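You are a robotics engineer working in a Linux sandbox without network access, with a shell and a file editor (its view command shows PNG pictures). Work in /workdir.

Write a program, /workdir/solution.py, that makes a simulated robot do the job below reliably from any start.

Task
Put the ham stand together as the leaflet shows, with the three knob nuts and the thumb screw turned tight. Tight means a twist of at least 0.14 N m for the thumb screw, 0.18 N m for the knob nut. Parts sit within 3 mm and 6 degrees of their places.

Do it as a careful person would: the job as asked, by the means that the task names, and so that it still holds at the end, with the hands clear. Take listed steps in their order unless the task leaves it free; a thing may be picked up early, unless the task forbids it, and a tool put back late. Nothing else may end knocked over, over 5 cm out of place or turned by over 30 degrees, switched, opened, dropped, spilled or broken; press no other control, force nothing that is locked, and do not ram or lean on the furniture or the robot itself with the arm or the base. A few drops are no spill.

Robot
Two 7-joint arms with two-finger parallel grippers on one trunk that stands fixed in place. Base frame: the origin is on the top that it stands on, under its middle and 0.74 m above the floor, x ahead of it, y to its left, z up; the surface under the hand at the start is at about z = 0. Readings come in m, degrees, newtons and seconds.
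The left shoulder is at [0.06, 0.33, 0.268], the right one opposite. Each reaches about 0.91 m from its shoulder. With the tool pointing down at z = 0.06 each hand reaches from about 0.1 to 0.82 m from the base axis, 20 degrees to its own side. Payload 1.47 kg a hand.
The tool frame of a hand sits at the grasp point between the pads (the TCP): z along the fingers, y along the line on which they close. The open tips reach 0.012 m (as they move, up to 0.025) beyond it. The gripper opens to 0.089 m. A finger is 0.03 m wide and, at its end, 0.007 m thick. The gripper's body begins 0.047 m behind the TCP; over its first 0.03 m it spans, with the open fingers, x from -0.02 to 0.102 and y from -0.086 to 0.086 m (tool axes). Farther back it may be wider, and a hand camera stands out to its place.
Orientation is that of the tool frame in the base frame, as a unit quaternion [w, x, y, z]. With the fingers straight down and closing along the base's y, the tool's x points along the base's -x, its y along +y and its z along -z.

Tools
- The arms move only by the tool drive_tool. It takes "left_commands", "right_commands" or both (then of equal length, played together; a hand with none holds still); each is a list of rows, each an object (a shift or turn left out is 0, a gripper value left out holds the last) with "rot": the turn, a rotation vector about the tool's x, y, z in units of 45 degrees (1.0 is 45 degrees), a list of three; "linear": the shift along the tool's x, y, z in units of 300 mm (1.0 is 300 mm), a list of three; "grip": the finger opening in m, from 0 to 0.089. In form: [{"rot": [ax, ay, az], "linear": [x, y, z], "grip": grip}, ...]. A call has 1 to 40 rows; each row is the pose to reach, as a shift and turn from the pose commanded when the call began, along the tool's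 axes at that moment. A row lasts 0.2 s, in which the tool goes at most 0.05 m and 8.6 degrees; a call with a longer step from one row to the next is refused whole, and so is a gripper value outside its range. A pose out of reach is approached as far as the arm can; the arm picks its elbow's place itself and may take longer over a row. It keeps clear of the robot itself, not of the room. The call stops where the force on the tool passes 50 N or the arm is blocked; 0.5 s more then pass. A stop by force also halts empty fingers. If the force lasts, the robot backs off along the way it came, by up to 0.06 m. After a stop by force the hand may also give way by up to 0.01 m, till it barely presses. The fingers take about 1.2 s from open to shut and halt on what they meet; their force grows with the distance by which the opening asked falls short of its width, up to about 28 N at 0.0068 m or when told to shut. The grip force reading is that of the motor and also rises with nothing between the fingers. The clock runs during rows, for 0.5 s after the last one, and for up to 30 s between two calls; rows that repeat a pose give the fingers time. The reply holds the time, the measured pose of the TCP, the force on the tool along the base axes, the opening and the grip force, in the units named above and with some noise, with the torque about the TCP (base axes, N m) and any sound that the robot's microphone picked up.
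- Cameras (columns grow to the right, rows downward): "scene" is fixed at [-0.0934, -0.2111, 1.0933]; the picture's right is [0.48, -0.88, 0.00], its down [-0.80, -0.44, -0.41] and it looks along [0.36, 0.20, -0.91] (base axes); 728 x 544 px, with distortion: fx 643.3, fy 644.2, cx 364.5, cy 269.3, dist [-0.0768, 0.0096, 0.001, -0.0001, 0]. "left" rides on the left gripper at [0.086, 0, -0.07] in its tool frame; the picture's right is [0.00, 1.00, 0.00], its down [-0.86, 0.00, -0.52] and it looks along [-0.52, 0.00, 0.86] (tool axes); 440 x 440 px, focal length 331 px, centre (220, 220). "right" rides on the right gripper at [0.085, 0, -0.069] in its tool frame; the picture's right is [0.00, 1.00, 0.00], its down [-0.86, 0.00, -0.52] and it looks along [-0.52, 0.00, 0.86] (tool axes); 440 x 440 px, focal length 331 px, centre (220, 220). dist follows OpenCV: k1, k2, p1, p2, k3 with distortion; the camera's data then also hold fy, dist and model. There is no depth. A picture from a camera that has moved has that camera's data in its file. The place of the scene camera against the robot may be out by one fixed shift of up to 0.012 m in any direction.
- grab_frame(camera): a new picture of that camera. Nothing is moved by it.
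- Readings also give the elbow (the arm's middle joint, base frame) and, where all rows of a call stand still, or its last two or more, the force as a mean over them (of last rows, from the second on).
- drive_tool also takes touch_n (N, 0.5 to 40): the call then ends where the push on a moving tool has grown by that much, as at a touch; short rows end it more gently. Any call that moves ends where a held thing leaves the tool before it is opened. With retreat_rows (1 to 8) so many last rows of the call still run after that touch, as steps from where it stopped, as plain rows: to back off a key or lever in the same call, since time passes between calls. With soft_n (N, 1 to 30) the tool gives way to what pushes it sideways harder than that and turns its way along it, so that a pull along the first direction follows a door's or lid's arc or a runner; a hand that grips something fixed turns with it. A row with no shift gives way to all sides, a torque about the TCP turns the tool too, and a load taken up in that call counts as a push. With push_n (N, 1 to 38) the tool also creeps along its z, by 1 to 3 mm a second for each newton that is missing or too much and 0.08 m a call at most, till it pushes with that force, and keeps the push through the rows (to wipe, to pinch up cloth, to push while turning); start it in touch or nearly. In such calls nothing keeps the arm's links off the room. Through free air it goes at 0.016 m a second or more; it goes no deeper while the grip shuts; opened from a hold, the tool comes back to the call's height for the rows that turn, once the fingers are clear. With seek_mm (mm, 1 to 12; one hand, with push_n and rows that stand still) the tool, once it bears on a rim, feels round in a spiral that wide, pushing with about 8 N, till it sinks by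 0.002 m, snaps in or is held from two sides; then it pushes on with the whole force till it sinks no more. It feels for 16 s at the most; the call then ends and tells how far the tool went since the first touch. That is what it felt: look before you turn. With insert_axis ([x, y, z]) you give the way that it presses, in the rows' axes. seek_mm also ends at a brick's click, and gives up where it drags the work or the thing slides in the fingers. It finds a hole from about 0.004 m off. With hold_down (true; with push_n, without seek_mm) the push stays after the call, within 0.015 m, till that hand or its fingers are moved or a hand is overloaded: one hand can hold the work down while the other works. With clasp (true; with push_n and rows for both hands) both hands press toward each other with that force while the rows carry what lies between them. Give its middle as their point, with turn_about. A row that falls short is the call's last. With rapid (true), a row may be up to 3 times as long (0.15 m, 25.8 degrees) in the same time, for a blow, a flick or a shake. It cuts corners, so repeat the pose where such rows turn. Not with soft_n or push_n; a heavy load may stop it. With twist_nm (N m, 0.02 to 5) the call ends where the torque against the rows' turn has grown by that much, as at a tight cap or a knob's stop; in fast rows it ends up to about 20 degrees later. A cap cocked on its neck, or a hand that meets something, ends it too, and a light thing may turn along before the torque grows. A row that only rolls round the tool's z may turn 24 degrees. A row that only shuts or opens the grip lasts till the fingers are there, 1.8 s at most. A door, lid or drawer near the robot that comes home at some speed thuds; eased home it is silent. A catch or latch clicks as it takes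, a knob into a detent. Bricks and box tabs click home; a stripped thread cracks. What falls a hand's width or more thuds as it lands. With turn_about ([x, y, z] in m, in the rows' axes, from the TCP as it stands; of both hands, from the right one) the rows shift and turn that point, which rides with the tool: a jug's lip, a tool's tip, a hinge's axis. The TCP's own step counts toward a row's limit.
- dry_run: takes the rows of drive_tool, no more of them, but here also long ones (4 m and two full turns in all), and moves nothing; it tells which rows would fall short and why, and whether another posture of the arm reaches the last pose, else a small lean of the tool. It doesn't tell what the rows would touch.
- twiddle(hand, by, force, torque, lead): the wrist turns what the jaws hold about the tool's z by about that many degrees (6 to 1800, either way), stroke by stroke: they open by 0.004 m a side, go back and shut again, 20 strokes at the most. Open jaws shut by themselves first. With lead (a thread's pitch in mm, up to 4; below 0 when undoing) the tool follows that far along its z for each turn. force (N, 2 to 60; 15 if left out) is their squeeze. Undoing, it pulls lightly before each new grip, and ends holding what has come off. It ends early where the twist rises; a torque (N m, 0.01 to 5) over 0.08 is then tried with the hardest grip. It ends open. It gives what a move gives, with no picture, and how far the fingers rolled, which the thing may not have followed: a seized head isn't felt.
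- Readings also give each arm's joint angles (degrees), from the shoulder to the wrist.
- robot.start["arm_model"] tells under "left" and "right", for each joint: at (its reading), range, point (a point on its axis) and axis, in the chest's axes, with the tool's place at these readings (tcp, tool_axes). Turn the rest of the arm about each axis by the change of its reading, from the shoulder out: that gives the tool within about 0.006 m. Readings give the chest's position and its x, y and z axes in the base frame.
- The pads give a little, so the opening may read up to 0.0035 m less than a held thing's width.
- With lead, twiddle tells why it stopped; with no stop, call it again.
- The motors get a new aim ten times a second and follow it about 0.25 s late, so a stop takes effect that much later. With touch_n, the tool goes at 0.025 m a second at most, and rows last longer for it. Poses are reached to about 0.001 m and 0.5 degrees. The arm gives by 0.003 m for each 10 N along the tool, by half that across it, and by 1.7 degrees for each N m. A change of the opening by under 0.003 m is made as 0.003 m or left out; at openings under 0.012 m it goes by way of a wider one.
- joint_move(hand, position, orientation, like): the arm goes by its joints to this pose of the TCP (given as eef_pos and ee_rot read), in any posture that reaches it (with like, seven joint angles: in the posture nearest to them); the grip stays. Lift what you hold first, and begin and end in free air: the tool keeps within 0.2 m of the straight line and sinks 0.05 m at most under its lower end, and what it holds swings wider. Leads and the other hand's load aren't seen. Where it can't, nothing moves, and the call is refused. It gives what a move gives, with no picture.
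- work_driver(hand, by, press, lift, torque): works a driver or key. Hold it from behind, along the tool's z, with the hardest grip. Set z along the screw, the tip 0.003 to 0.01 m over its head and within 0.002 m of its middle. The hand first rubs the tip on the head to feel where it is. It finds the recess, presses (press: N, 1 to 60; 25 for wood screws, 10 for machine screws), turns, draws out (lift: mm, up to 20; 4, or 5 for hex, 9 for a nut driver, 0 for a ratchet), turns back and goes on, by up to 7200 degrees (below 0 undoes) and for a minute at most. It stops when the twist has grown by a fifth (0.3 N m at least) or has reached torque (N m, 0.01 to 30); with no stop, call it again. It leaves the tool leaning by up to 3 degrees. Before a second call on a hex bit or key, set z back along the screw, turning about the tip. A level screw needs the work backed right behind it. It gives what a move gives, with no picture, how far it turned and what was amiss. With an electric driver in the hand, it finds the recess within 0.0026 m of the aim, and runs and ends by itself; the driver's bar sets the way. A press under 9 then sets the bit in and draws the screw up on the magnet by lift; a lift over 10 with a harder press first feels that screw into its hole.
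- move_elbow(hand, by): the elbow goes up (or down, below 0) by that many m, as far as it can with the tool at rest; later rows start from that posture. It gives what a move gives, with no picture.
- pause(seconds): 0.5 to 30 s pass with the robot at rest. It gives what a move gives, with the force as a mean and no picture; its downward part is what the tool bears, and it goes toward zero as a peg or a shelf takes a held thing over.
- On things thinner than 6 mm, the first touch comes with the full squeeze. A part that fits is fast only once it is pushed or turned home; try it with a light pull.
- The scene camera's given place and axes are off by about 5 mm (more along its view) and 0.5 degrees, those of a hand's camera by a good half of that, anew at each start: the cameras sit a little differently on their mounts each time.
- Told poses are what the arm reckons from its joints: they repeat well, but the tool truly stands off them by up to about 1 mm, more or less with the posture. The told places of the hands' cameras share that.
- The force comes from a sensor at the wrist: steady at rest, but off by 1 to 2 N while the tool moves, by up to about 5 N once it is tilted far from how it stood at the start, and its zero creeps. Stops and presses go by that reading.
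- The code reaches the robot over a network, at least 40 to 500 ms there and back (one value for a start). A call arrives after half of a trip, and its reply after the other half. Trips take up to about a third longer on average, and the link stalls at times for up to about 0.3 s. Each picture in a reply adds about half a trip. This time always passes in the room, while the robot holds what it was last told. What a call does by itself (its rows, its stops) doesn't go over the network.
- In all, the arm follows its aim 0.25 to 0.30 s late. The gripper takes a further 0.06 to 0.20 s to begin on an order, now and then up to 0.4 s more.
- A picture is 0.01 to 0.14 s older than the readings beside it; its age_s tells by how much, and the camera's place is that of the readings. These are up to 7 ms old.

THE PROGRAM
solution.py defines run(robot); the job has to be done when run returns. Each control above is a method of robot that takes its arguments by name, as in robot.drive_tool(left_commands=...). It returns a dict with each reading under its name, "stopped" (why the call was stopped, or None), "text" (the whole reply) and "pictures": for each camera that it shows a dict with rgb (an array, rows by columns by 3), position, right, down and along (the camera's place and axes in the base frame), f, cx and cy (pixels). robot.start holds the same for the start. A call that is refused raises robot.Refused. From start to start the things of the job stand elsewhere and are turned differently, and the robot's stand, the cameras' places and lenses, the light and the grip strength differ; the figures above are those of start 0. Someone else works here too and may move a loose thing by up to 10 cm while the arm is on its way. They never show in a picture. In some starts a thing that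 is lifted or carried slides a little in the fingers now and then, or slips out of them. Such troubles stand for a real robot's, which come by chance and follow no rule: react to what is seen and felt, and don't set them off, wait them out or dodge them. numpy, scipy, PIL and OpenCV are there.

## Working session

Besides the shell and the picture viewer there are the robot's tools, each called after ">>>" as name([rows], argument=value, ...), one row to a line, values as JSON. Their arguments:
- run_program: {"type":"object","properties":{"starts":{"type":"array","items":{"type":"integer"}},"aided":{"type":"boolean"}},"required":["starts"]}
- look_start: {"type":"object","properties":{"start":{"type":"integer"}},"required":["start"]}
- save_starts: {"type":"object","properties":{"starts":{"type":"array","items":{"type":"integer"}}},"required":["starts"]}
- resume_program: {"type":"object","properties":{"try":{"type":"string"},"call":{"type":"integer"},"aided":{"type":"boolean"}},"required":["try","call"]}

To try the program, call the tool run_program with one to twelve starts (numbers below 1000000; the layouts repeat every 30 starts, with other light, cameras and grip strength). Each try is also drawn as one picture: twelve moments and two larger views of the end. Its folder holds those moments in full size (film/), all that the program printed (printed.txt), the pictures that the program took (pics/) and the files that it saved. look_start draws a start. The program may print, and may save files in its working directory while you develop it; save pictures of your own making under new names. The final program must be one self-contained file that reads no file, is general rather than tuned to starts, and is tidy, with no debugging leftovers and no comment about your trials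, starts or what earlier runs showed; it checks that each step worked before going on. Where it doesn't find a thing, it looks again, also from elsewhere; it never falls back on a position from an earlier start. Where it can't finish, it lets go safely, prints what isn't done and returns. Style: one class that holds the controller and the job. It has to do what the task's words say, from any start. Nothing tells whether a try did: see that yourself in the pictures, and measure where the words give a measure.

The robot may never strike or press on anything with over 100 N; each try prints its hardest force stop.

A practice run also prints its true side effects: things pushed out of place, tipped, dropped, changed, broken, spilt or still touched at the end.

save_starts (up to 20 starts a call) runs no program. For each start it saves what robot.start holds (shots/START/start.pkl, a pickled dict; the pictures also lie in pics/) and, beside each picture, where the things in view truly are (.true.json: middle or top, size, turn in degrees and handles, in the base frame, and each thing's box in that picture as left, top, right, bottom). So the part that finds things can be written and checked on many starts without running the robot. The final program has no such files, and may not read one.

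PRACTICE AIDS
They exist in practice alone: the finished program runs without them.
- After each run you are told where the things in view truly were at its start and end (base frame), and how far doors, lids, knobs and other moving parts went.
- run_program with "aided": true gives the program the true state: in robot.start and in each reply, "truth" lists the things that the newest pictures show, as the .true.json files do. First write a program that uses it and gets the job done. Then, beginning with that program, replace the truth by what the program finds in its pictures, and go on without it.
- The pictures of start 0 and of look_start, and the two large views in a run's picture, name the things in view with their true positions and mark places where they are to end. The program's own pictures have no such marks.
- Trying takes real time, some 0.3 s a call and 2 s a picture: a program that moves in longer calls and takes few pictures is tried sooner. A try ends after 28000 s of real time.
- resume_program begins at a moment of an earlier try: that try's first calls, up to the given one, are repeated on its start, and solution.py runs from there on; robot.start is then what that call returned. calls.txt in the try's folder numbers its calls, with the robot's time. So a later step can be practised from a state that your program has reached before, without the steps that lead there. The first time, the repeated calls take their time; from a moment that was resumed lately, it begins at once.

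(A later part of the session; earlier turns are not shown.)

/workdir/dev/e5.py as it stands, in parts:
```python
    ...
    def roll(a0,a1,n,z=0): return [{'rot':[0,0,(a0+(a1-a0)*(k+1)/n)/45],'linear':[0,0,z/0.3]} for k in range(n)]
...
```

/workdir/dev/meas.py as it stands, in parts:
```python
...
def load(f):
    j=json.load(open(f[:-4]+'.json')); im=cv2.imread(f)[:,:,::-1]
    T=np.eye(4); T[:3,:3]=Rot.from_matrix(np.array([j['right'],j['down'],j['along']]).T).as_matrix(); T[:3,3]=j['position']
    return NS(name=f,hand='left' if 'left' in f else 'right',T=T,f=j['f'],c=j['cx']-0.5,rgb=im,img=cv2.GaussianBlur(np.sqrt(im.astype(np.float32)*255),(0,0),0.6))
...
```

View /workdir/tmp/a.png

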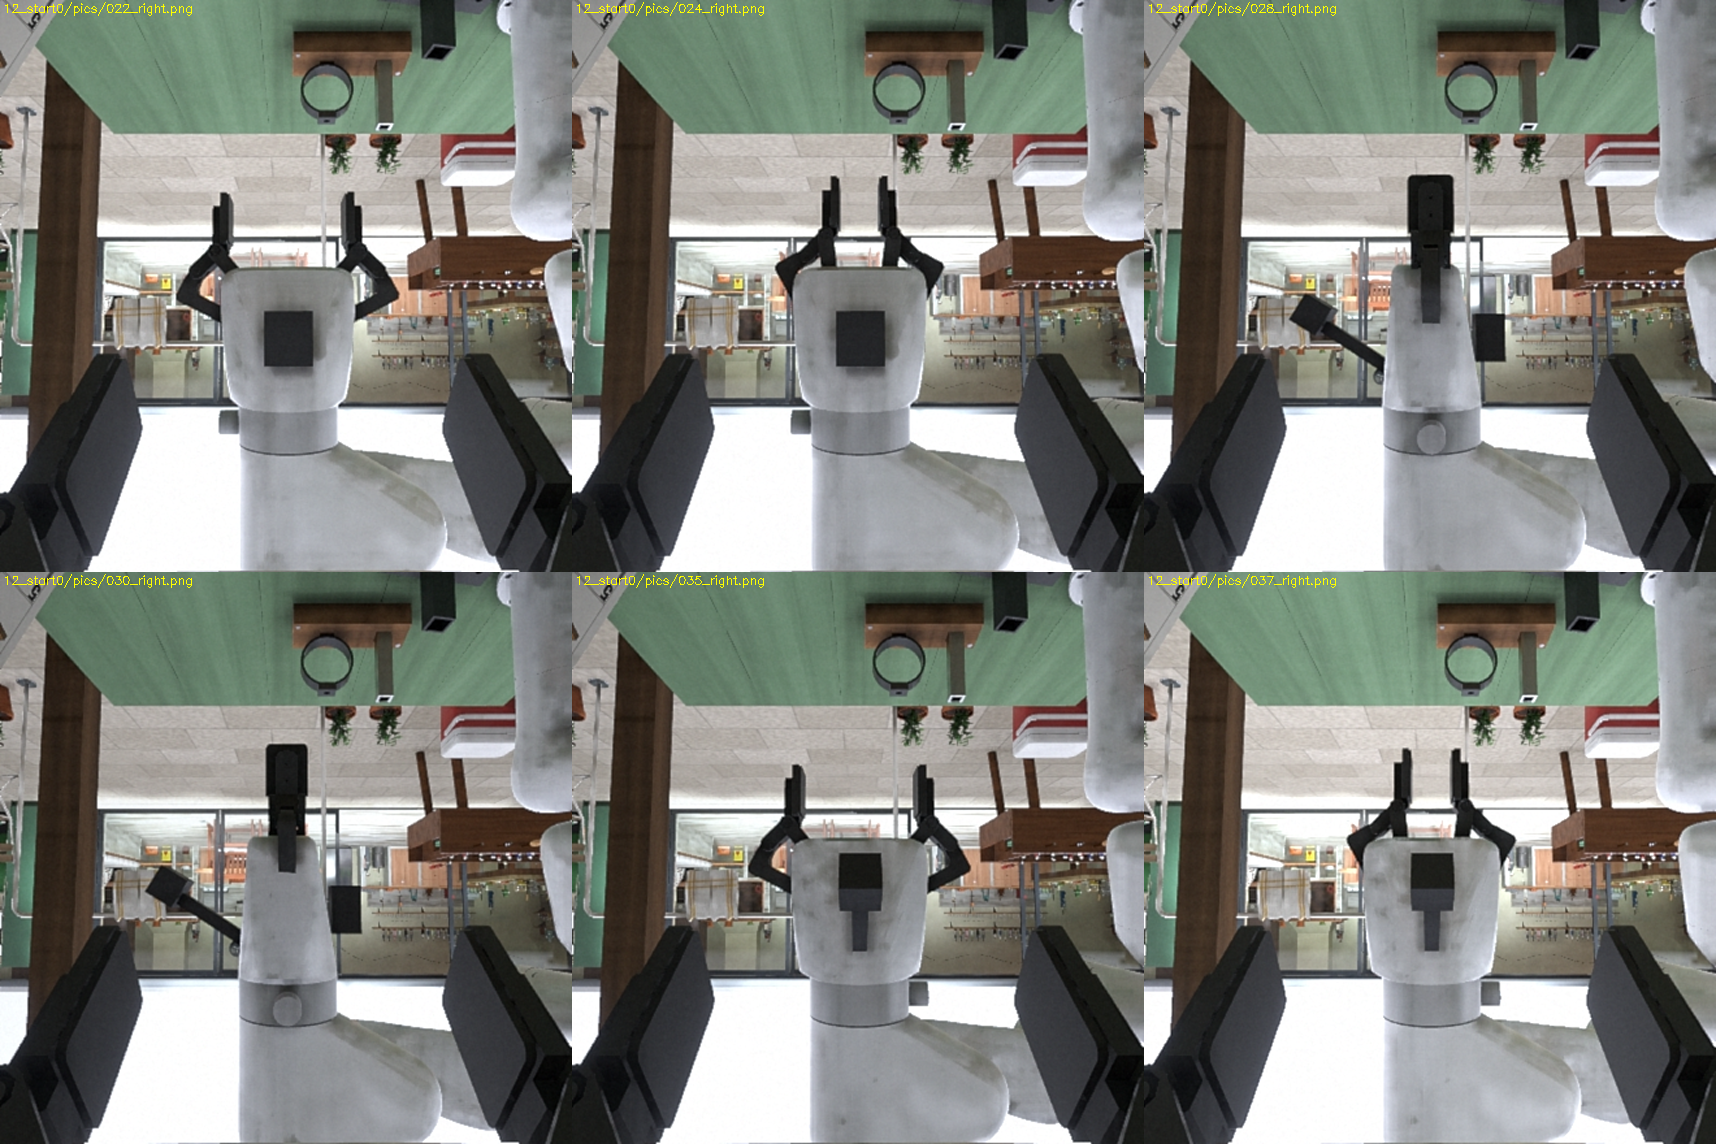

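```bash
mkdir -p /workdir/src && cd /workdir && cat > src/a_geometry.py <<'EOF'
"""Puts the ham stand together as its leaflet shows.

The hand cameras find each part by its outline and its edges. A part is picked with a grip that
also fits at its place (by way of the table if there is none), set in by touch and checked by eye.
Poses are 4 x 4 matrices in the base frame, in metres; shapes are written in millimetres.
"""
import itertools
import math
from types import SimpleNamespace as Record

import cv2
import numpy as np
from scipy.spatial import ConvexHull
from scipy.spatial.transform import Rotation

MM = 0.001
HANDS = ("left", "right")
EYE = np.eye(4)


# ------------------------------------------------------------------------------------------ poses

def shift(x=0.0, y=0.0, z=0.0):
    pose = np.eye(4)
    pose[:3, 3] = x, y, z
    return pose


def turn(x=0.0, y=0.0, z=0.0):
    """The pose of a rotation vector in degrees."""
    pose = np.eye(4)
    pose[:3, :3] = cv2.Rodrigues(np.radians([x, y, z]))[0]
    return pose


def frame(axes, origin):
    """The pose with these three axes, made exactly square."""
    left, _, right = np.linalg.svd(np.transpose(axes))
    pose = shift(*origin)
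    pose[:3, :3] = left @ right
    return pose


def inverse(pose):
    return np.linalg.inv(pose)


def moved(pose, points):
    return points @ pose[:3, :3].T + pose[:3, 3]


def rotation_vector(pose):
    """A pose's rotation vector in degrees."""
    return Rotation.from_matrix(pose[:3, :3]).as_rotvec(degrees=True)


def apart(one, other):
    """The distance and the angle between two poses."""
    step = inverse(one) @ other
    return np.linalg.norm(step[:3, 3]), np.linalg.norm(rotation_vector(step))


def heading(pose):
    return math.degrees(math.atan2(pose[1, 0], pose[0, 0]))


def swung(pose, point, degrees):
    """The pose turned about the upright line through a point."""
    return shift(*point) @ turn(z=degrees) @ shift(*-point) @ pose


def between(one, other, count):
    """Poses that lead in a straight line to the other pose, without the first."""
    step = inverse(one) @ other
    spin = rotation_vector(step)
    return [one @ shift(*step[:3, 3] * k / count) @ turn(*spin * k / count) for k in range(1, count + 1)]


def unit(vectors):
    return vectors / np.maximum(np.linalg.norm(vectors, axis=-1, keepdims=True), 1e-12)


EOF
cat > src/b_shapes.py <<'EOF'
# ----------------------------------------------------------------------------------------- shapes

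def oblong(width, length, x=0.0, y=0.0):
    return np.array([[-1, -1], [1, -1], [1, 1], [-1, 1]]) * (width / 2, length / 2) + (x, y)


def circle(diameter, x=0.0, y=0.0, sides=12, lobe=0.0):
    angle = np.arange(sides) * 2 * np.pi / sides
    radius = diameter / 2 - lobe * np.cos(6 * angle)
    return np.c_[x + radius * np.cos(angle), y + radius * np.sin(angle)]


def level(outline, z):
    return np.c_[outline, np.full(len(outline), z)] * MM


def prism(outline, low, high, top=None, place=EYE, seen=True):
    """A convex solid between two level outlines; seen tells whether its edges show as modelled."""
    below = moved(place, level(outline, low))
    above = moved(place, level(outline if top is None else top, high))
    sides = unit(np.cross(np.roll(below, -1, 0) - below, above - below))
    up = place[:3, 2]
    normals = np.vstack([sides, -up, up])
    planes = np.c_[normals, -(normals * np.vstack([below, below[0], above[0]])).sum(1)]
    edges = []
    for k in range(len(below) if seen else 0):
        edges += [(below[k - 1], below[k], sides[k - 1], -up), (above[k - 1], above[k], sides[k - 1], up),
                  (below[k], above[k], sides[k - 1], sides[k])]
    return Record(corners=np.vstack([below, above]), planes=planes, edges=edges)


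def mark(outline, z, facing=1):
    """The edges of a figure on a level face, such as the mouth of a hole."""
    points, normal = level(outline, z), np.array([0.0, 0.0, facing])
    return [(points[k - 1], points[k], normal, normal) for k in range(len(points))]


def holes(places, low, high):
    rims = [circle(diameter, x, y) for diameter, x, y in places]
    return [edge for rim in rims for edge in mark(rim, high) + mark(rim, low, -1)]


def depth_outside(planes, points):
    """How far each point lies outside each convex solid (below 0: inside)."""
    flat = planes.reshape(-1, 4)
    return (points @ flat[:, :3].T + flat[:, 3]).reshape(len(points), *planes.shape[:2]).max(2)


def shape(colour, solids, marks=(), rests=((0, 0, -1),), turns=1, spacing=5.0):
    """A thing made of convex solids.

    rests are the directions that can point down when it lies loose; turns is how often it looks
    alike in one turn about its z. Its edges are kept as samples: point, direction, the normals of
    the two faces, the length stood for, and whether the edge shows only as a contour.
    """
    most = max(len(solid.planes) for solid in solids)
    planes = np.array([np.resize(solid.planes, (most, 4)) for solid in solids])
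    samples = []
    for start, end, one, other in [edge for solid in solids for edge in solid.edges] + list(marks):
        length = np.linalg.norm(end - start)
        count = max(1, round(length / (spacing * MM)))
        for along in (np.arange(count) + 0.5) / count:
            samples.append(np.r_[start + along * (end - start), unit(end - start), one, other,
                                 length / count, 0.8 < one @ other < 0.9999])
    samples = np.array(samples)
    for own, other in ((samples[:, 6:9], samples[:, 9:12]), (samples[:, 9:12], samples[:, 6:9])):
        inward = unit((own * other).sum(1, keepdims=True) * own - other)
        probes = samples[:, :3] + 0.2 * MM * own + 0.4 * MM * inward
        samples[depth_outside(planes, probes).min(1) < 0, 12] = 0
    samples = samples[samples[:, 12] > 0]
    corners = np.vstack([solid.corners for solid in solids])
    middle = (corners.min(0) + corners.max(0)) / 2
    faces = ConvexHull(corners).equations
    lying = []
    for down in rests:
        face = faces[np.argmax(faces[:, :3] @ unit(np.array(down, float)))]
        across = unit(np.eye(3)[np.argmin(np.abs(face[:2]) + (0, 1e-3))])
        across = unit(across - face[:3] * (across @ face[:3]))
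        pose = inverse(frame([across, np.cross(-face[:3], across), -face[:3]], middle))
        lying.append(shift(z=-moved(pose, corners)[:, 2].min()) @ pose)
    return Record(colour=colour, solids=[solid.corners for solid in solids], planes=planes, edges=samples,
                  corners=corners, middle=middle, radius=np.linalg.norm(corners - middle, axis=1).max(),
                  rests=lying, turns=turns)


ACROSS = frame([(0, 1, 0), (0, 0, 1), (1, 0, 0)], (0, 0, 0))  # outlines in y and z, drawn out along x


def hoop_shape():
    outer, inner = circle(78.2, 0, 69.5, 24), circle(70.0, 0, 69.5, 24)
    ring = [prism(np.array([outer[k - 1], outer[k], inner[k], inner[k - 1]]), -11, 11, place=ACROSS)
            for k in range(24)]
    return shape("black", ring + [prism(oblong(22, 26), 104.5, 114), prism(oblong(22, 26), 26, 34.5),
                                  prism(oblong(14, 14), 0, 26)],
                 mark(circle(8.2), 114), [(1, 0, 0)], turns=2)


def cradle_shape():
    wing = np.array([[14.6, 26], [49.6, 58], [46.9, 61], [13.1, 30]])
    base = np.array([[-14.6, 26], [14.6, 26], [13.1, 30], [-13.1, 30]])
    sheet = [prism(part, -22, 22, place=ACROSS) for part in (wing, base, wing[::-1] * (-1, 1))]
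    return shape("steel", sheet + [prism(circle(24), 18, 26), prism(circle(12), 0, 18)],
                 rests=[(0, 0, -1), (0, 1, -0.8), (1, 0, 0), (0, 0, 1)], turns=2)


def dish_shape():
    outer, inner = oblong(55.5, 109.5), oblong(52, 106)
    walls = [prism(np.array([outer[k - 1], outer[k], inner[k], inner[k - 1]]), 2, 24) for k in range(4)]
    return shape("steel", walls + [prism(outer, 0, 2)], rests=[(0, 0, -1), (0, 0, 1), (1, 0, 0)], turns=2, spacing=7)


KNOB = circle(29.3, sides=36, lobe=1.0)
STUDS = ((-135, -60), (-135, 60), (40, 0))
LEAN = shift(y=0.09) @ turn(x=30)
SHAPES = {
    "board": shape("wood", [prism(oblong(380, 170), 0, 26)]
                   + [prism(circle(8, x, y, 6), 26, top, seen=False)
                      for (x, y), top in zip(STUDS + ((80, 0),), (43, 43, 58, 39))],
                   mark(oblong(58.3, 112.3, -45), 26), spacing=8),
    "leaflet": shape("steel", [prism(oblong(420, 4), 0, 303, place=LEAN),
                               prism(oblong(250, 170), 0, 1, seen=False)], spacing=15),
    "rack": shape("orange", [prism(oblong(170, 60), 0, 32)], turns=2, spacing=8),
    "tray": shape("orange", [prism(oblong(200, 60), 0, 24)], mark(circle(14, 35), 24) + mark(circle(10, -70), 24),
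                  spacing=8),
    "column": shape("black", [prism(oblong(50, 156), 0, 5), prism(oblong(30, 30), 5, 85)],
                    holes([(8.8, 0, -60), (8.8, 0, 60)], 0, 5) + mark(oblong(23, 23), 85),
                    [(0, 0, -1), (1, 0, 0.13), (0, 1, 0.8)], turns=2),
    "block": shape("brown", [prism(oblong(150, 50), 0, 20)], holes([(9, -50, 0), (9, -10, 0), (13, 45, 0)], 0, 20),
                   [(0, 0, -1), (0, 1, 0)]),
    "cradle": cradle_shape(),
    "arm": shape("steel", [prism(oblong(22, 22), 0, 125)], mark(oblong(15, 15), 125) + mark(oblong(15, 15), 0, -1),
                 [(0, 0, -1), (1, 0, 0)], turns=4, spacing=4),
    "hoop": hoop_shape(),
    "dish": dish_shape(),
    "nut": shape("black", [prism(circle(28.5), 5, 19, seen=False), prism(circle(16), 0, 5)],
                 mark(KNOB, 19) + mark(KNOB, 5, -1) + holes([(8.2, 0, 0)], 0, 19),
                 [(0, 0, -1), (0, 0, 1), (0, 1, 0)], turns=6),
    "screw": shape("red", [prism(circle(28.5), 24, 38, seen=False), prism(circle(16), 18, 24), prism(circle(8), 0, 18)],
                   mark(KNOB, 38) + mark(KNOB, 24, -1), [(0, 0, -1), (0, 1, -0.5), (0, 0, 1)], turns=6),
}


EOF
cat > dev/ov.py <<'EOF'
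exec(open('/workdir/src/a_geometry.py').read()); exec(open('/workdir/src/b_shapes.py').read())
import json,glob,sys
cal={'left':(-1.76,0.12,-3.68,-1.53,-0.76,6.58),'right':(-1.87,1.78,1.30,-3.03,5.58,1.76)}
P={'board':(278.6,170.75,0,-90.15),'column':(473,442.6,0,129.24),'arm':(255.8,525.5,4,-90),'hoop':(340.9,525.6,6,-90),'rack':(305.8,525.5,0,0),'block':(207.1,-158.8,0,179.2),'dish':(457.5,-81.2,0,160.7),'cradle':(439,-248,0,112.7),'screw':(102.9,-38.3,0,-78),'tray':(319.1,-234.8,0,0),'nut':(444.3,60.3,0,162)}
def ov(name,ids,k=3,size=150):
    ims=[]
    for i in ids:
        f=glob.glob(f'/workdir/runs/004_start9/pics/{i:03d}_[lr]*.png')[0]; j=json.load(open(f[:-4]+'.json')); c=np.array(cal['left' if 'left' in f else 'right'])*1e-3
        C=frame([j['right'],j['down'],j['along']],j['position'])@shift(*c[:3])@turn(*np.degrees(c[3:]))
        x,y,z,a=P[name]; X=shift(x*MM,y*MM,z*MM)@turn(z=a); E=SHAPES[name].edges; T=inverse(C)@X
        eye=inverse(T)[:3,3]; d=eye-E[:,:3]; f1=(d*E[:,6:9]).sum(1)>0; f2=(d*E[:,9:12]).sum(1)>0
        ok=np.where(E[:,13]>0,f1^f2,f1|f2)
        p=moved(T,E[ok,:3]); u=p[:,:2]/p[:,2:]*j['f']+219.5
        im=cv2.imread(f); im=(np.sqrt(im/255.)*255).astype(np.uint8) if SHAPES[name].colour=='black' else im
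        im=cv2.resize(im,None,fx=k,fy=k,interpolation=cv2.INTER_CUBIC)
        for q in u: cv2.circle(im,tuple(np.round(((q+.5)*k-.5)*16).astype(int)),20,(255,0,255),-1,cv2.LINE_AA,4)
        cc=np.clip((u.min(0)+u.max(0))/2,size/2,440-size/2); a=((cc-size/2)*k).astype(int)
        ims.append(cv2.resize(im[a[1]:a[1]+size*k,a[0]:a[0]+size*k],(450,450),interpolation=cv2.INTER_AREA))
    return ims
ims=ov('hoop',[38,62,69,72],3,170)+ov('cradle',[160,179,183,173],3,190)+ov('screw',[228,238],5,90)+ov('nut',[140,147],5,90)+ov('dish',[189,192],3,220)+ov('rack',[69,45],2,300)
cv2.imwrite('/workdir/tmp/a.png',np.vstack([np.hstack(ims[i:i+4]) for i in range(0,len(ims),4)]))
for n,s in SHAPES.items(): print(n,len(s.edges),s.planes.shape,[np.round(np.degrees(np.arccos(r[2,2]))) for r in s.rests])
EOF
python3 dev/ov.py
```

```text
board 330 (5, 8, 4) [np.float64(0.0)]
leaflet 196 (2, 6, 4) [np.float64(0.0)]
rack 132 (1, 6, 4) [np.float64(0.0)]
tray 168 (1, 6, 4) [np.float64(0.0)]
column 324 (2, 6, 4) [np.float64(0.0), np.float64(97.0), np.float64(128.0)]
block 248 (1, 6, 4) [np.float64(0.0), np.float64(90.0)]
cradle 230 (5, 14, 4) [np.float64(0.0), np.float64(53.0), np.float64(90.0), np.float64(180.0)]
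arm 204 (1, 6, 4) [np.float64(0.0), np.float64(90.0)]
hoop 268 (27, 6, 4) [np.float64(90.0)]
dish 144 (5, 6, 4) [np.float64(0.0), np.float64(180.0), np.float64(90.0)]
nut 120 (2, 14, 4) [np.float64(0.0), np.float64(180.0), np.float64(90.0)]
screw 156 (3, 14, 4) [np.float64(0.0), np.float64(68.0), np.float64(180.0)]
```

View /workdir/tmp/a.png

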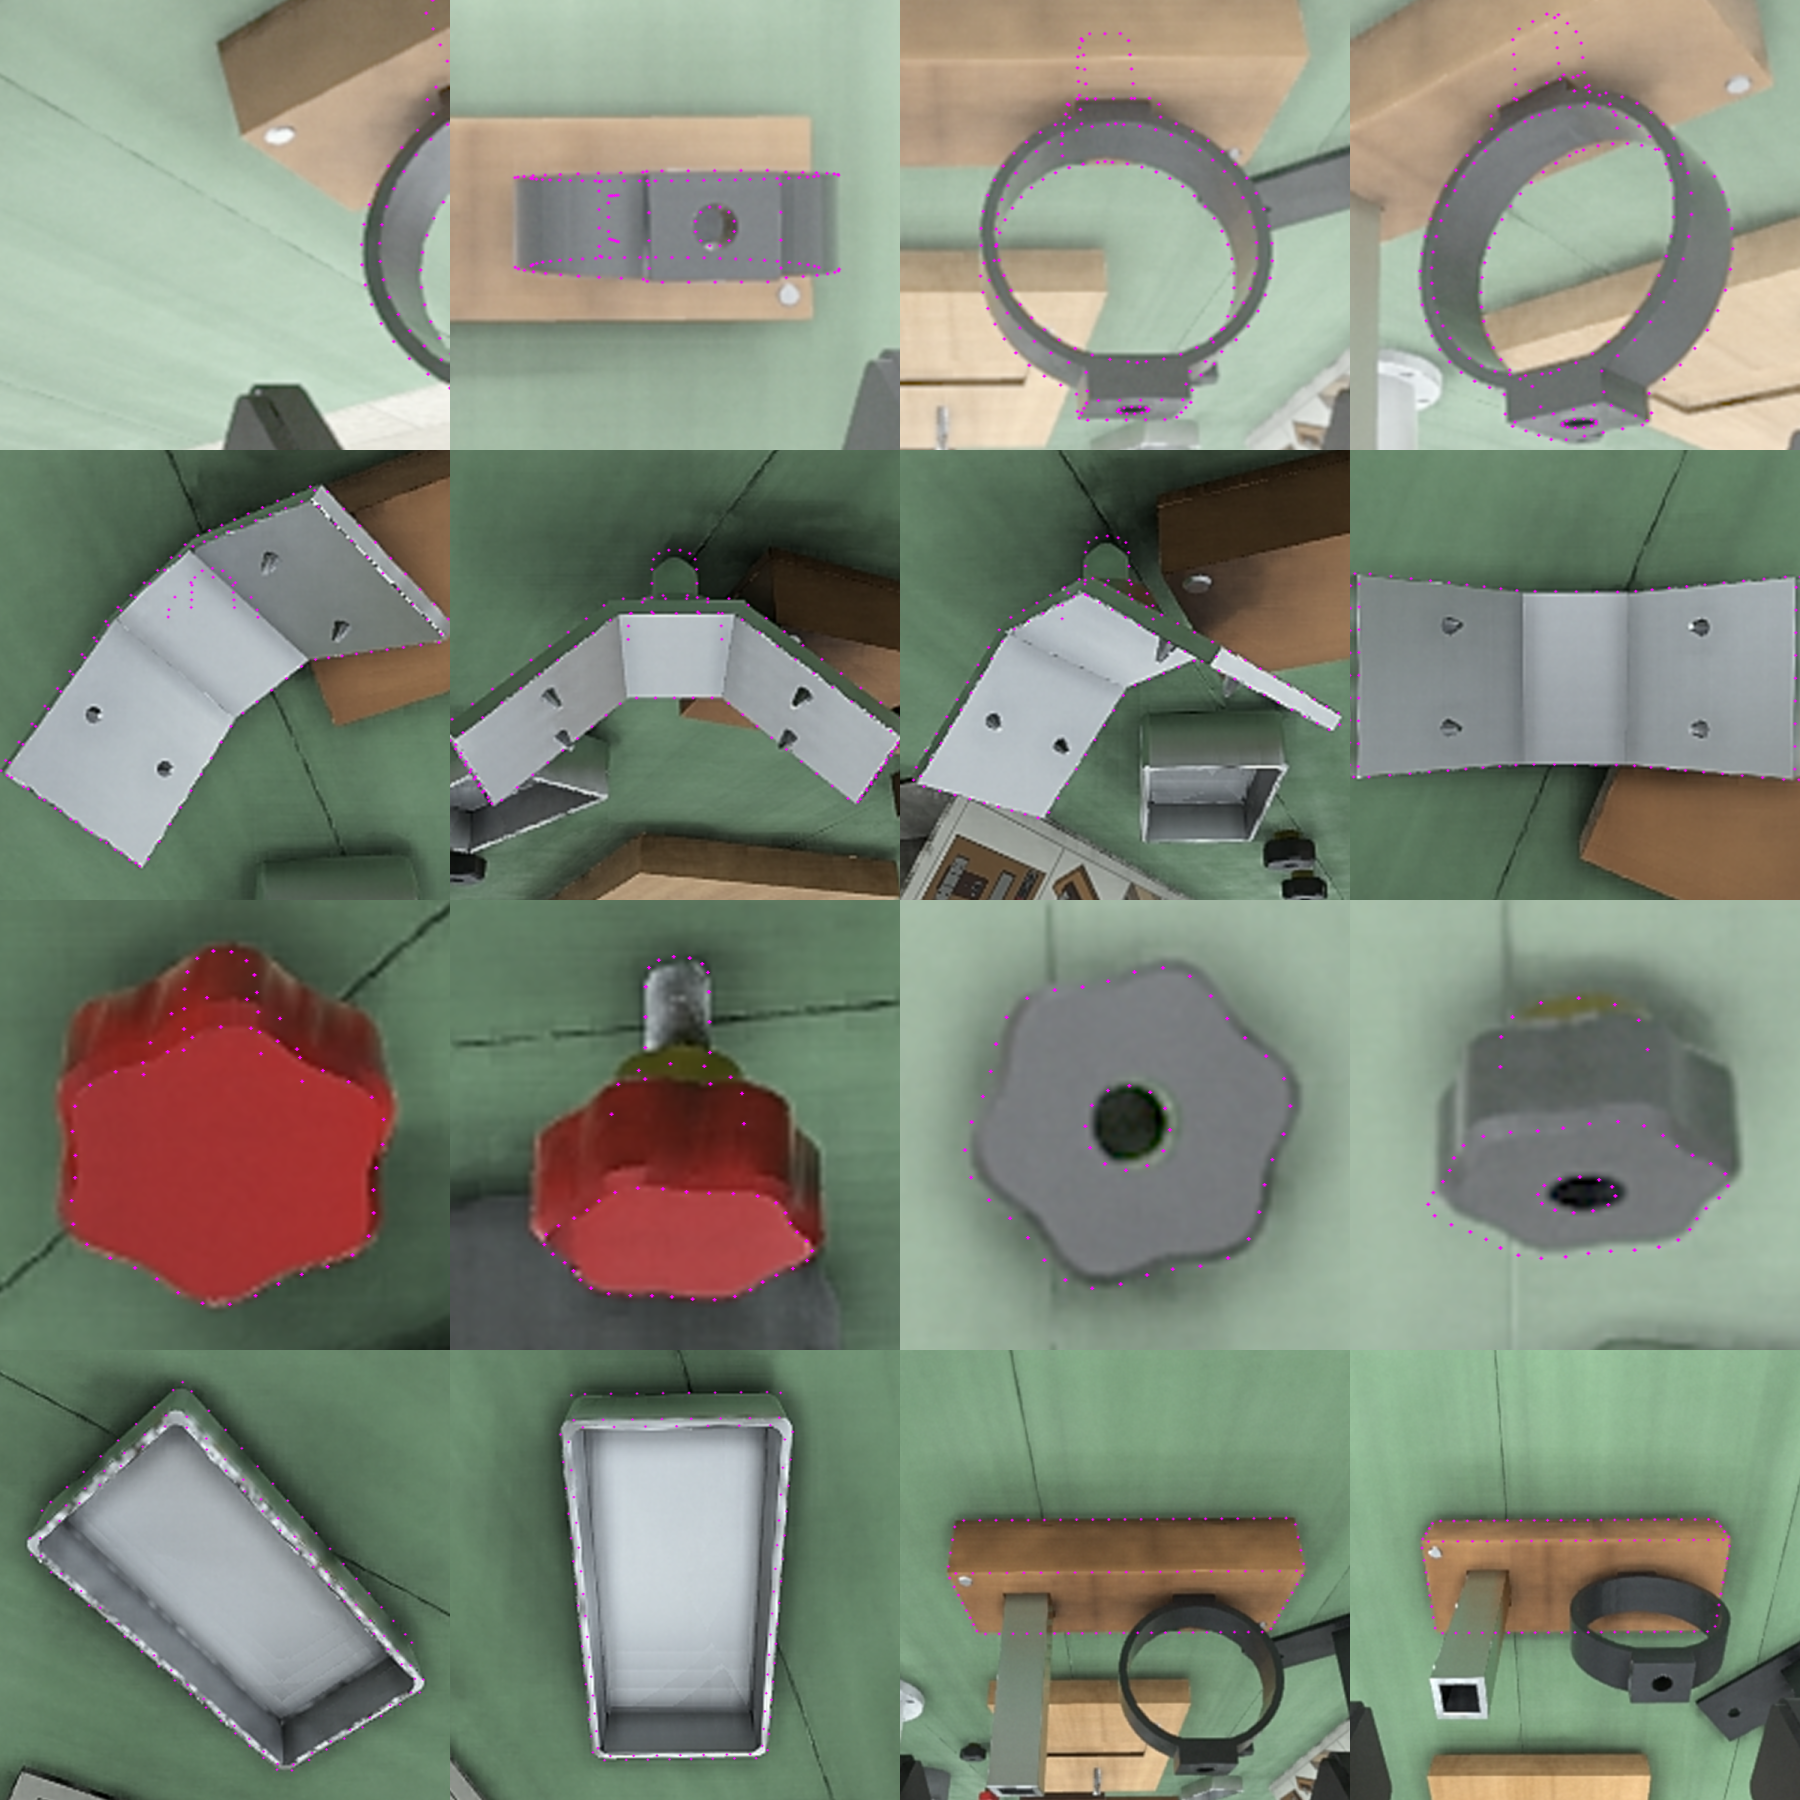

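```bash
cd /workdir && python3 - <<'EOF'
import re
s=open('src/b_shapes.py').read()
s=s.replace('''KNOB = circle(29.3, sides=36, lobe=1.0)
''','''def knob(low, high):
    """A six-lobed head; only its round core hides what lies behind it."""
    head = prism(circle(29.4, sides=36, lobe=1.0), low, high)
    head.planes = prism(circle(27), low, high).planes
    return head


def pin(diameter, low, high):
    """A round pin whose lower end is tapered."""
    return [prism(circle(diameter - 2), low, low + 2, circle(diameter), seen=False),
            prism(circle(diameter), low + 2, high)]


''')
s=s.replace('''shape("black", [prism(circle(28.5), 5, 19, seen=False), prism(circle(16), 0, 5)],
                 mark(KNOB, 19) + mark(KNOB, 5, -1) + holes([(8.2, 0, 0)], 0, 19),''','''shape("black", [knob(5, 19), prism(circle(17), 0, 5)], holes([(8.2, 0, 0)], 0, 19),''')
s=s.replace('''shape("red", [prism(circle(28.5), 24, 38, seen=False), prism(circle(16), 18, 24), prism(circle(8), 0, 18)],
                   mark(KNOB, 38) + mark(KNOB, 24, -1), [''','''shape("red", [knob(24, 38), prism(circle(16), 19, 24)] + pin(8, 0, 19),
                   rests=[''')
s=s.replace("sheet + [prism(circle(24), 18, 26), prism(circle(12), 0, 18)]","sheet + [prism(circle(22), 20, 26, seen=False)] + pin(12, 0, 20)")
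s=s.replace("oblong(55.5, 109.5), oblong(52, 106)","oblong(55.6, 109.6), oblong(51, 105)")
open('src/b_shapes.py','w').write(s)
EOF
cat > dev/data.py <<'EOF'
import pickle,glob,json,sys,time,os
def src(*names):
    for n in names: exec(open(f'/workdir/src/{n}.py').read(),globals())
KIND={'ham stand board':'board','column':'column','square arm':'arm','hoop':'hoop','cradle block':'block','swivel cradle':'cradle','drip dish':'dish','knob nut':'nut','thumb screw':'screw','leaflet':'leaflet'}
SURVEYS=sorted(glob.glob('/workdir/runs/009_*')+[d for d in glob.glob('/workdir/runs/011_*') if not d.endswith('start0')]+glob.glob('/workdir/runs/012_*'),key=lambda d:int(d.split('start')[1])%30)
def survey(d):
    log=pickle.load(open(d+'/log.pkl','rb')); pics=[]; T={}
    for n,kw,o in log[:14]:
        for t in o.get('truth',[]): T[(t['name'],tuple(t['centre']))]=t
        if n=='grab_frame' and kw['camera']!='scene': pics.append((kw['camera'],o['pictures'][kw['camera']]))
    return log[0][2],pics,list(T.values())
def truepose(t):
    return shift(t['centre'][0],t['centre'][1],t['foot_top_z'][0])@turn(z=t['yaw'])
EOF
cat > dev/c1.py <<'EOF'
exec(open('/workdir/dev/data.py').read()); src('a_geometry','b_shapes')
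F={}; refs=[]
for d in SURVEYS:
    st,pics,T=survey(d)
    for h,p in pics:
        C=frame([p['right'],p['down'],p['along']],p['position']); rgb=cv2.GaussianBlur(p['rgb'].astype(np.float32),(0,0),0.8)+5
        g=(rgb[...,1]>1.1*rgb[...,0])&(rgb[...,1]>1.1*rgb[...,2])&(rgb[...,1]>40); ref=np.median(rgb[g],0); refs.append(np.r_[ref,g.mean(),p['f'],p['cx'],'dist' in p])
        L=np.log(rgb/ref); f=np.dstack([L[...,0]-L[...,1],L[...,2]-L[...,1],L.mean(2)])
        M={}
        for i,t in enumerate(T):
            k=KIND[t['name']]; m=np.zeros((440,440),np.uint8); X=truepose(t)
            for X_,k_ in [(X,k)]+([(shift(*X[:2,3])@turn(z=t['yaw']+90)@shift(0.05),'rack')] if k=='arm' else []):
                m=np.zeros((440,440),np.uint8)
                for V in SHAPES[k_].solids:
                    q=moved(inverse(C)@X_,V); 
                    if q[:,2].min()>0.05: cv2.fillConvexPoly(m,cv2.convexHull(np.round(q[:,:2]/q[:,2:]*p['f']+219.5).astype(np.int32)),1)
                M[(k_,i,t['tilt'])]=m
        tot=sum(cv2.dilate(m,np.ones((5,5))) for m in M.values()); free=np.ones((440,440),bool); free[265:]=False
        for (k,i,tilt),m in M.items():
            e=(cv2.erode(m,np.ones((5,5)))>0)&(tot==1)&free
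            if e.sum()>20 and not tilt: F.setdefault(k,[]).append(f[e][np.random.randint(e.sum(),size=100)])
        F.setdefault('green',[]).append(f[g][np.random.randint(g.sum(),size=300)])
refs=np.array(refs); print(np.percentile(refs,[0,5,50,95,100],axis=0).round(2))
img=np.full((800,1600,3),255,np.uint8)
cols=dict(green=(0,160,0),board=(80,200,240),column=(0,0,0),nut=(90,0,90),hoop=(120,60,0),block=(20,40,130),cradle=(255,100,0),dish=(255,200,0),screw=(0,0,255),leaflet=(170,170,170),rack=(0,120,255),arm=(255,0,255))
for k,v in F.items():
    v=np.vstack(v); print(k,np.percentile(v,[5,50,95],axis=0).T.round(2).tolist())
    for a,b,l in v[np.random.randint(len(v),size=1500)]:
        cv2.circle(img,(int(150+a*350),int(400-b*450)),1,cols[k],-1); cv2.circle(img,(int(950+a*350),int(250-l*280)),1,cols[k],-1)
cv2.imwrite('/workdir/tmp/a.png',img)
EOF
python3 dev/c1.py
```

```text
[[8.3280e+01 1.0286e+02 7.8840e+01 5.0000e-02 3.3110e+02 2.2000e+02
  0.0000e+00]
 [9.2640e+01 1.1399e+02 9.0020e+01 2.6000e-01 3.3110e+02 2.2000e+02
  0.0000e+00]
 [1.1339e+02 1.3957e+02 1.0995e+02 5.5000e-01 3.3110e+02 2.2000e+02
  0.0000e+00]
 [1.4788e+02 1.7566e+02 1.4101e+02 6.7000e-01 3.3110e+02 2.2000e+02
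  0.0000e+00]
 [1.6045e+02 1.9090e+02 1.5085e+02 7.0000e-01 3.3110e+02 2.2000e+02
  0.0000e+00]]
rack [[0.38, 0.51, 0.54], [-0.15, -0.1, -0.03], [-0.83, -0.3, -0.09]]
green [[-0.01, 0.0, 0.03], [-0.02, 0.0, 0.02], [-0.35, 0.0, 0.1]]
board [[0.37, 0.43, 0.46], [-0.13, -0.09, -0.06], [-0.4, 0.23, 0.34]]
column [[0.04, 0.19, 0.21], [0.08, 0.26, 0.28], [-1.59, -0.64, -0.38]]
dish [[0.03, 0.2, 0.21], [0.04, 0.25, 0.27], [-0.4, 0.26, 0.47]]
nut [[0.06, 0.19, 0.23], [0.05, 0.24, 0.27], [-1.28, -0.67, -0.47]]
leaflet [[0.2, 0.23, 0.42], [-0.01, 0.18, 0.2], [-0.45, 0.31, 0.47]]
cradle [[0.14, 0.19, 0.21], [0.13, 0.24, 0.26], [-0.23, 0.24, 0.51]]
screw [[0.74, 1.23, 1.35], [0.04, 0.2, 0.22], [-0.63, -0.28, -0.2]]
block [[0.38, 0.51, 0.56], [-0.05, 0.02, 0.07], [-1.1, -0.44, -0.33]]
hoop [[0.06, 0.18, 0.2], [0.04, 0.24, 0.27], [-0.95, -0.56, -0.19]]
arm [[0.07, 0.19, 0.24], [-0.06, 0.23, 0.3], [-3.04, -0.32, 0.54]]
```

View /workdir/tmp/a.png

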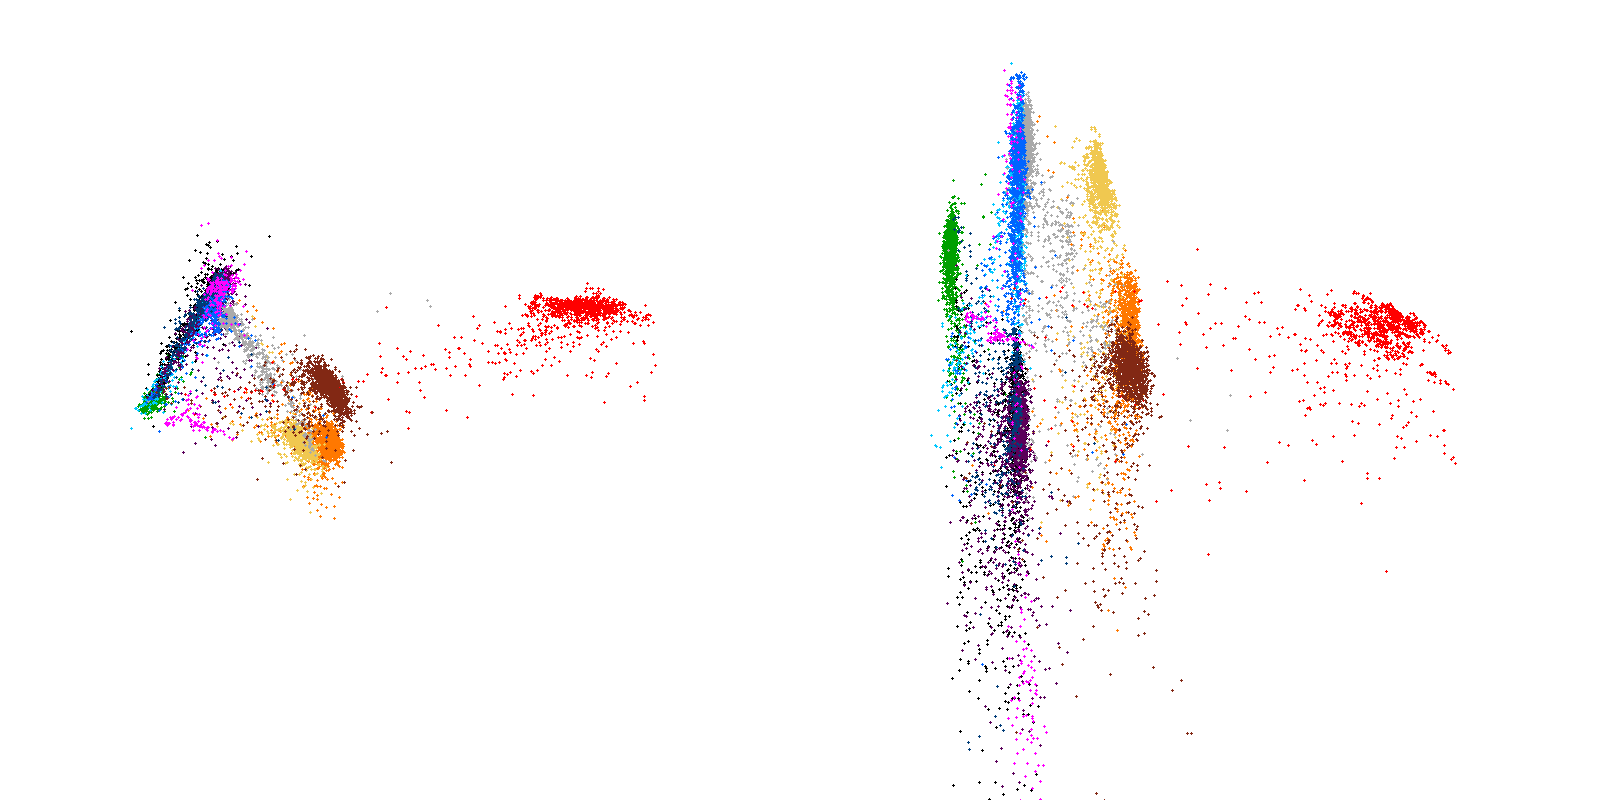

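```bash
cd /workdir && cat > dev/c2.py <<'EOF'
exec(open('/workdir/dev/data.py').read()); src('a_geometry','b_shapes')
rows=[]
for d in SURVEYS:
    st,pics,T=survey(d)
    for t in T:
        if t['tilt']:
            print(d,t); ims=[]
            for h,p in pics:
                C=frame([p['right'],p['down'],p['along']],p['position']); q=moved(inverse(C),np.array(t['centre'])); u=q[:2]/q[2]*331+219.5
                if (u>10).all() and (u<430).all(): ims.append(cv2.resize(cv2.getRectSubPix(p['rgb'][:,:,::-1].copy(),(90,90),tuple(u)),(300,300),interpolation=cv2.INTER_CUBIC))
            rows.append(np.hstack((ims+[ims[0]*0]*5)[:5]))
cv2.imwrite('/workdir/tmp/a.png',np.vstack(rows))
EOF
python3 dev/c2.py
```

```text
/workdir/runs/011_start32 {'name': 'swivel cradle', 'centre': [0.484, -0.355, 0.022], 'size': [0.044, 0.1, 0.061], 'yaw': -25.0, 'tilt': 90, 'foot_top_z': [0.0, 0.044]}
/workdir/runs/009_start4 {'name': 'swivel cradle', 'centre': [0.21, -0.375, 0.022], 'size': [0.044, 0.1, 0.061], 'yaw': 106.0, 'tilt': 90, 'foot_top_z': [0.0, 0.044]}
/workdir/runs/011_start38 {'name': 'thumb screw', 'centre': [0.227, -0.384, 0.012], 'size': [0.033, 0.033, 0.038], 'yaw': 59.0, 'tilt': 62, 'foot_top_z': [-0.015, 0.039]}
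/workdir/runs/011_start41 {'name': 'swivel cradle', 'centre': [0.204, -0.273, 0.022], 'size': [0.044, 0.1, 0.061], 'yaw': 136.0, 'tilt': 90, 'foot_top_z': [0.0, 0.044]}
/workdir/runs/012_start54 {'name': 'swivel cradle', 'centre': [0.35, -0.401, 0.021], 'size': [0.044, 0.1, 0.061], 'yaw': -149.0, 'tilt': 51, 'foot_top_z': [-0.037, 0.079]}
```

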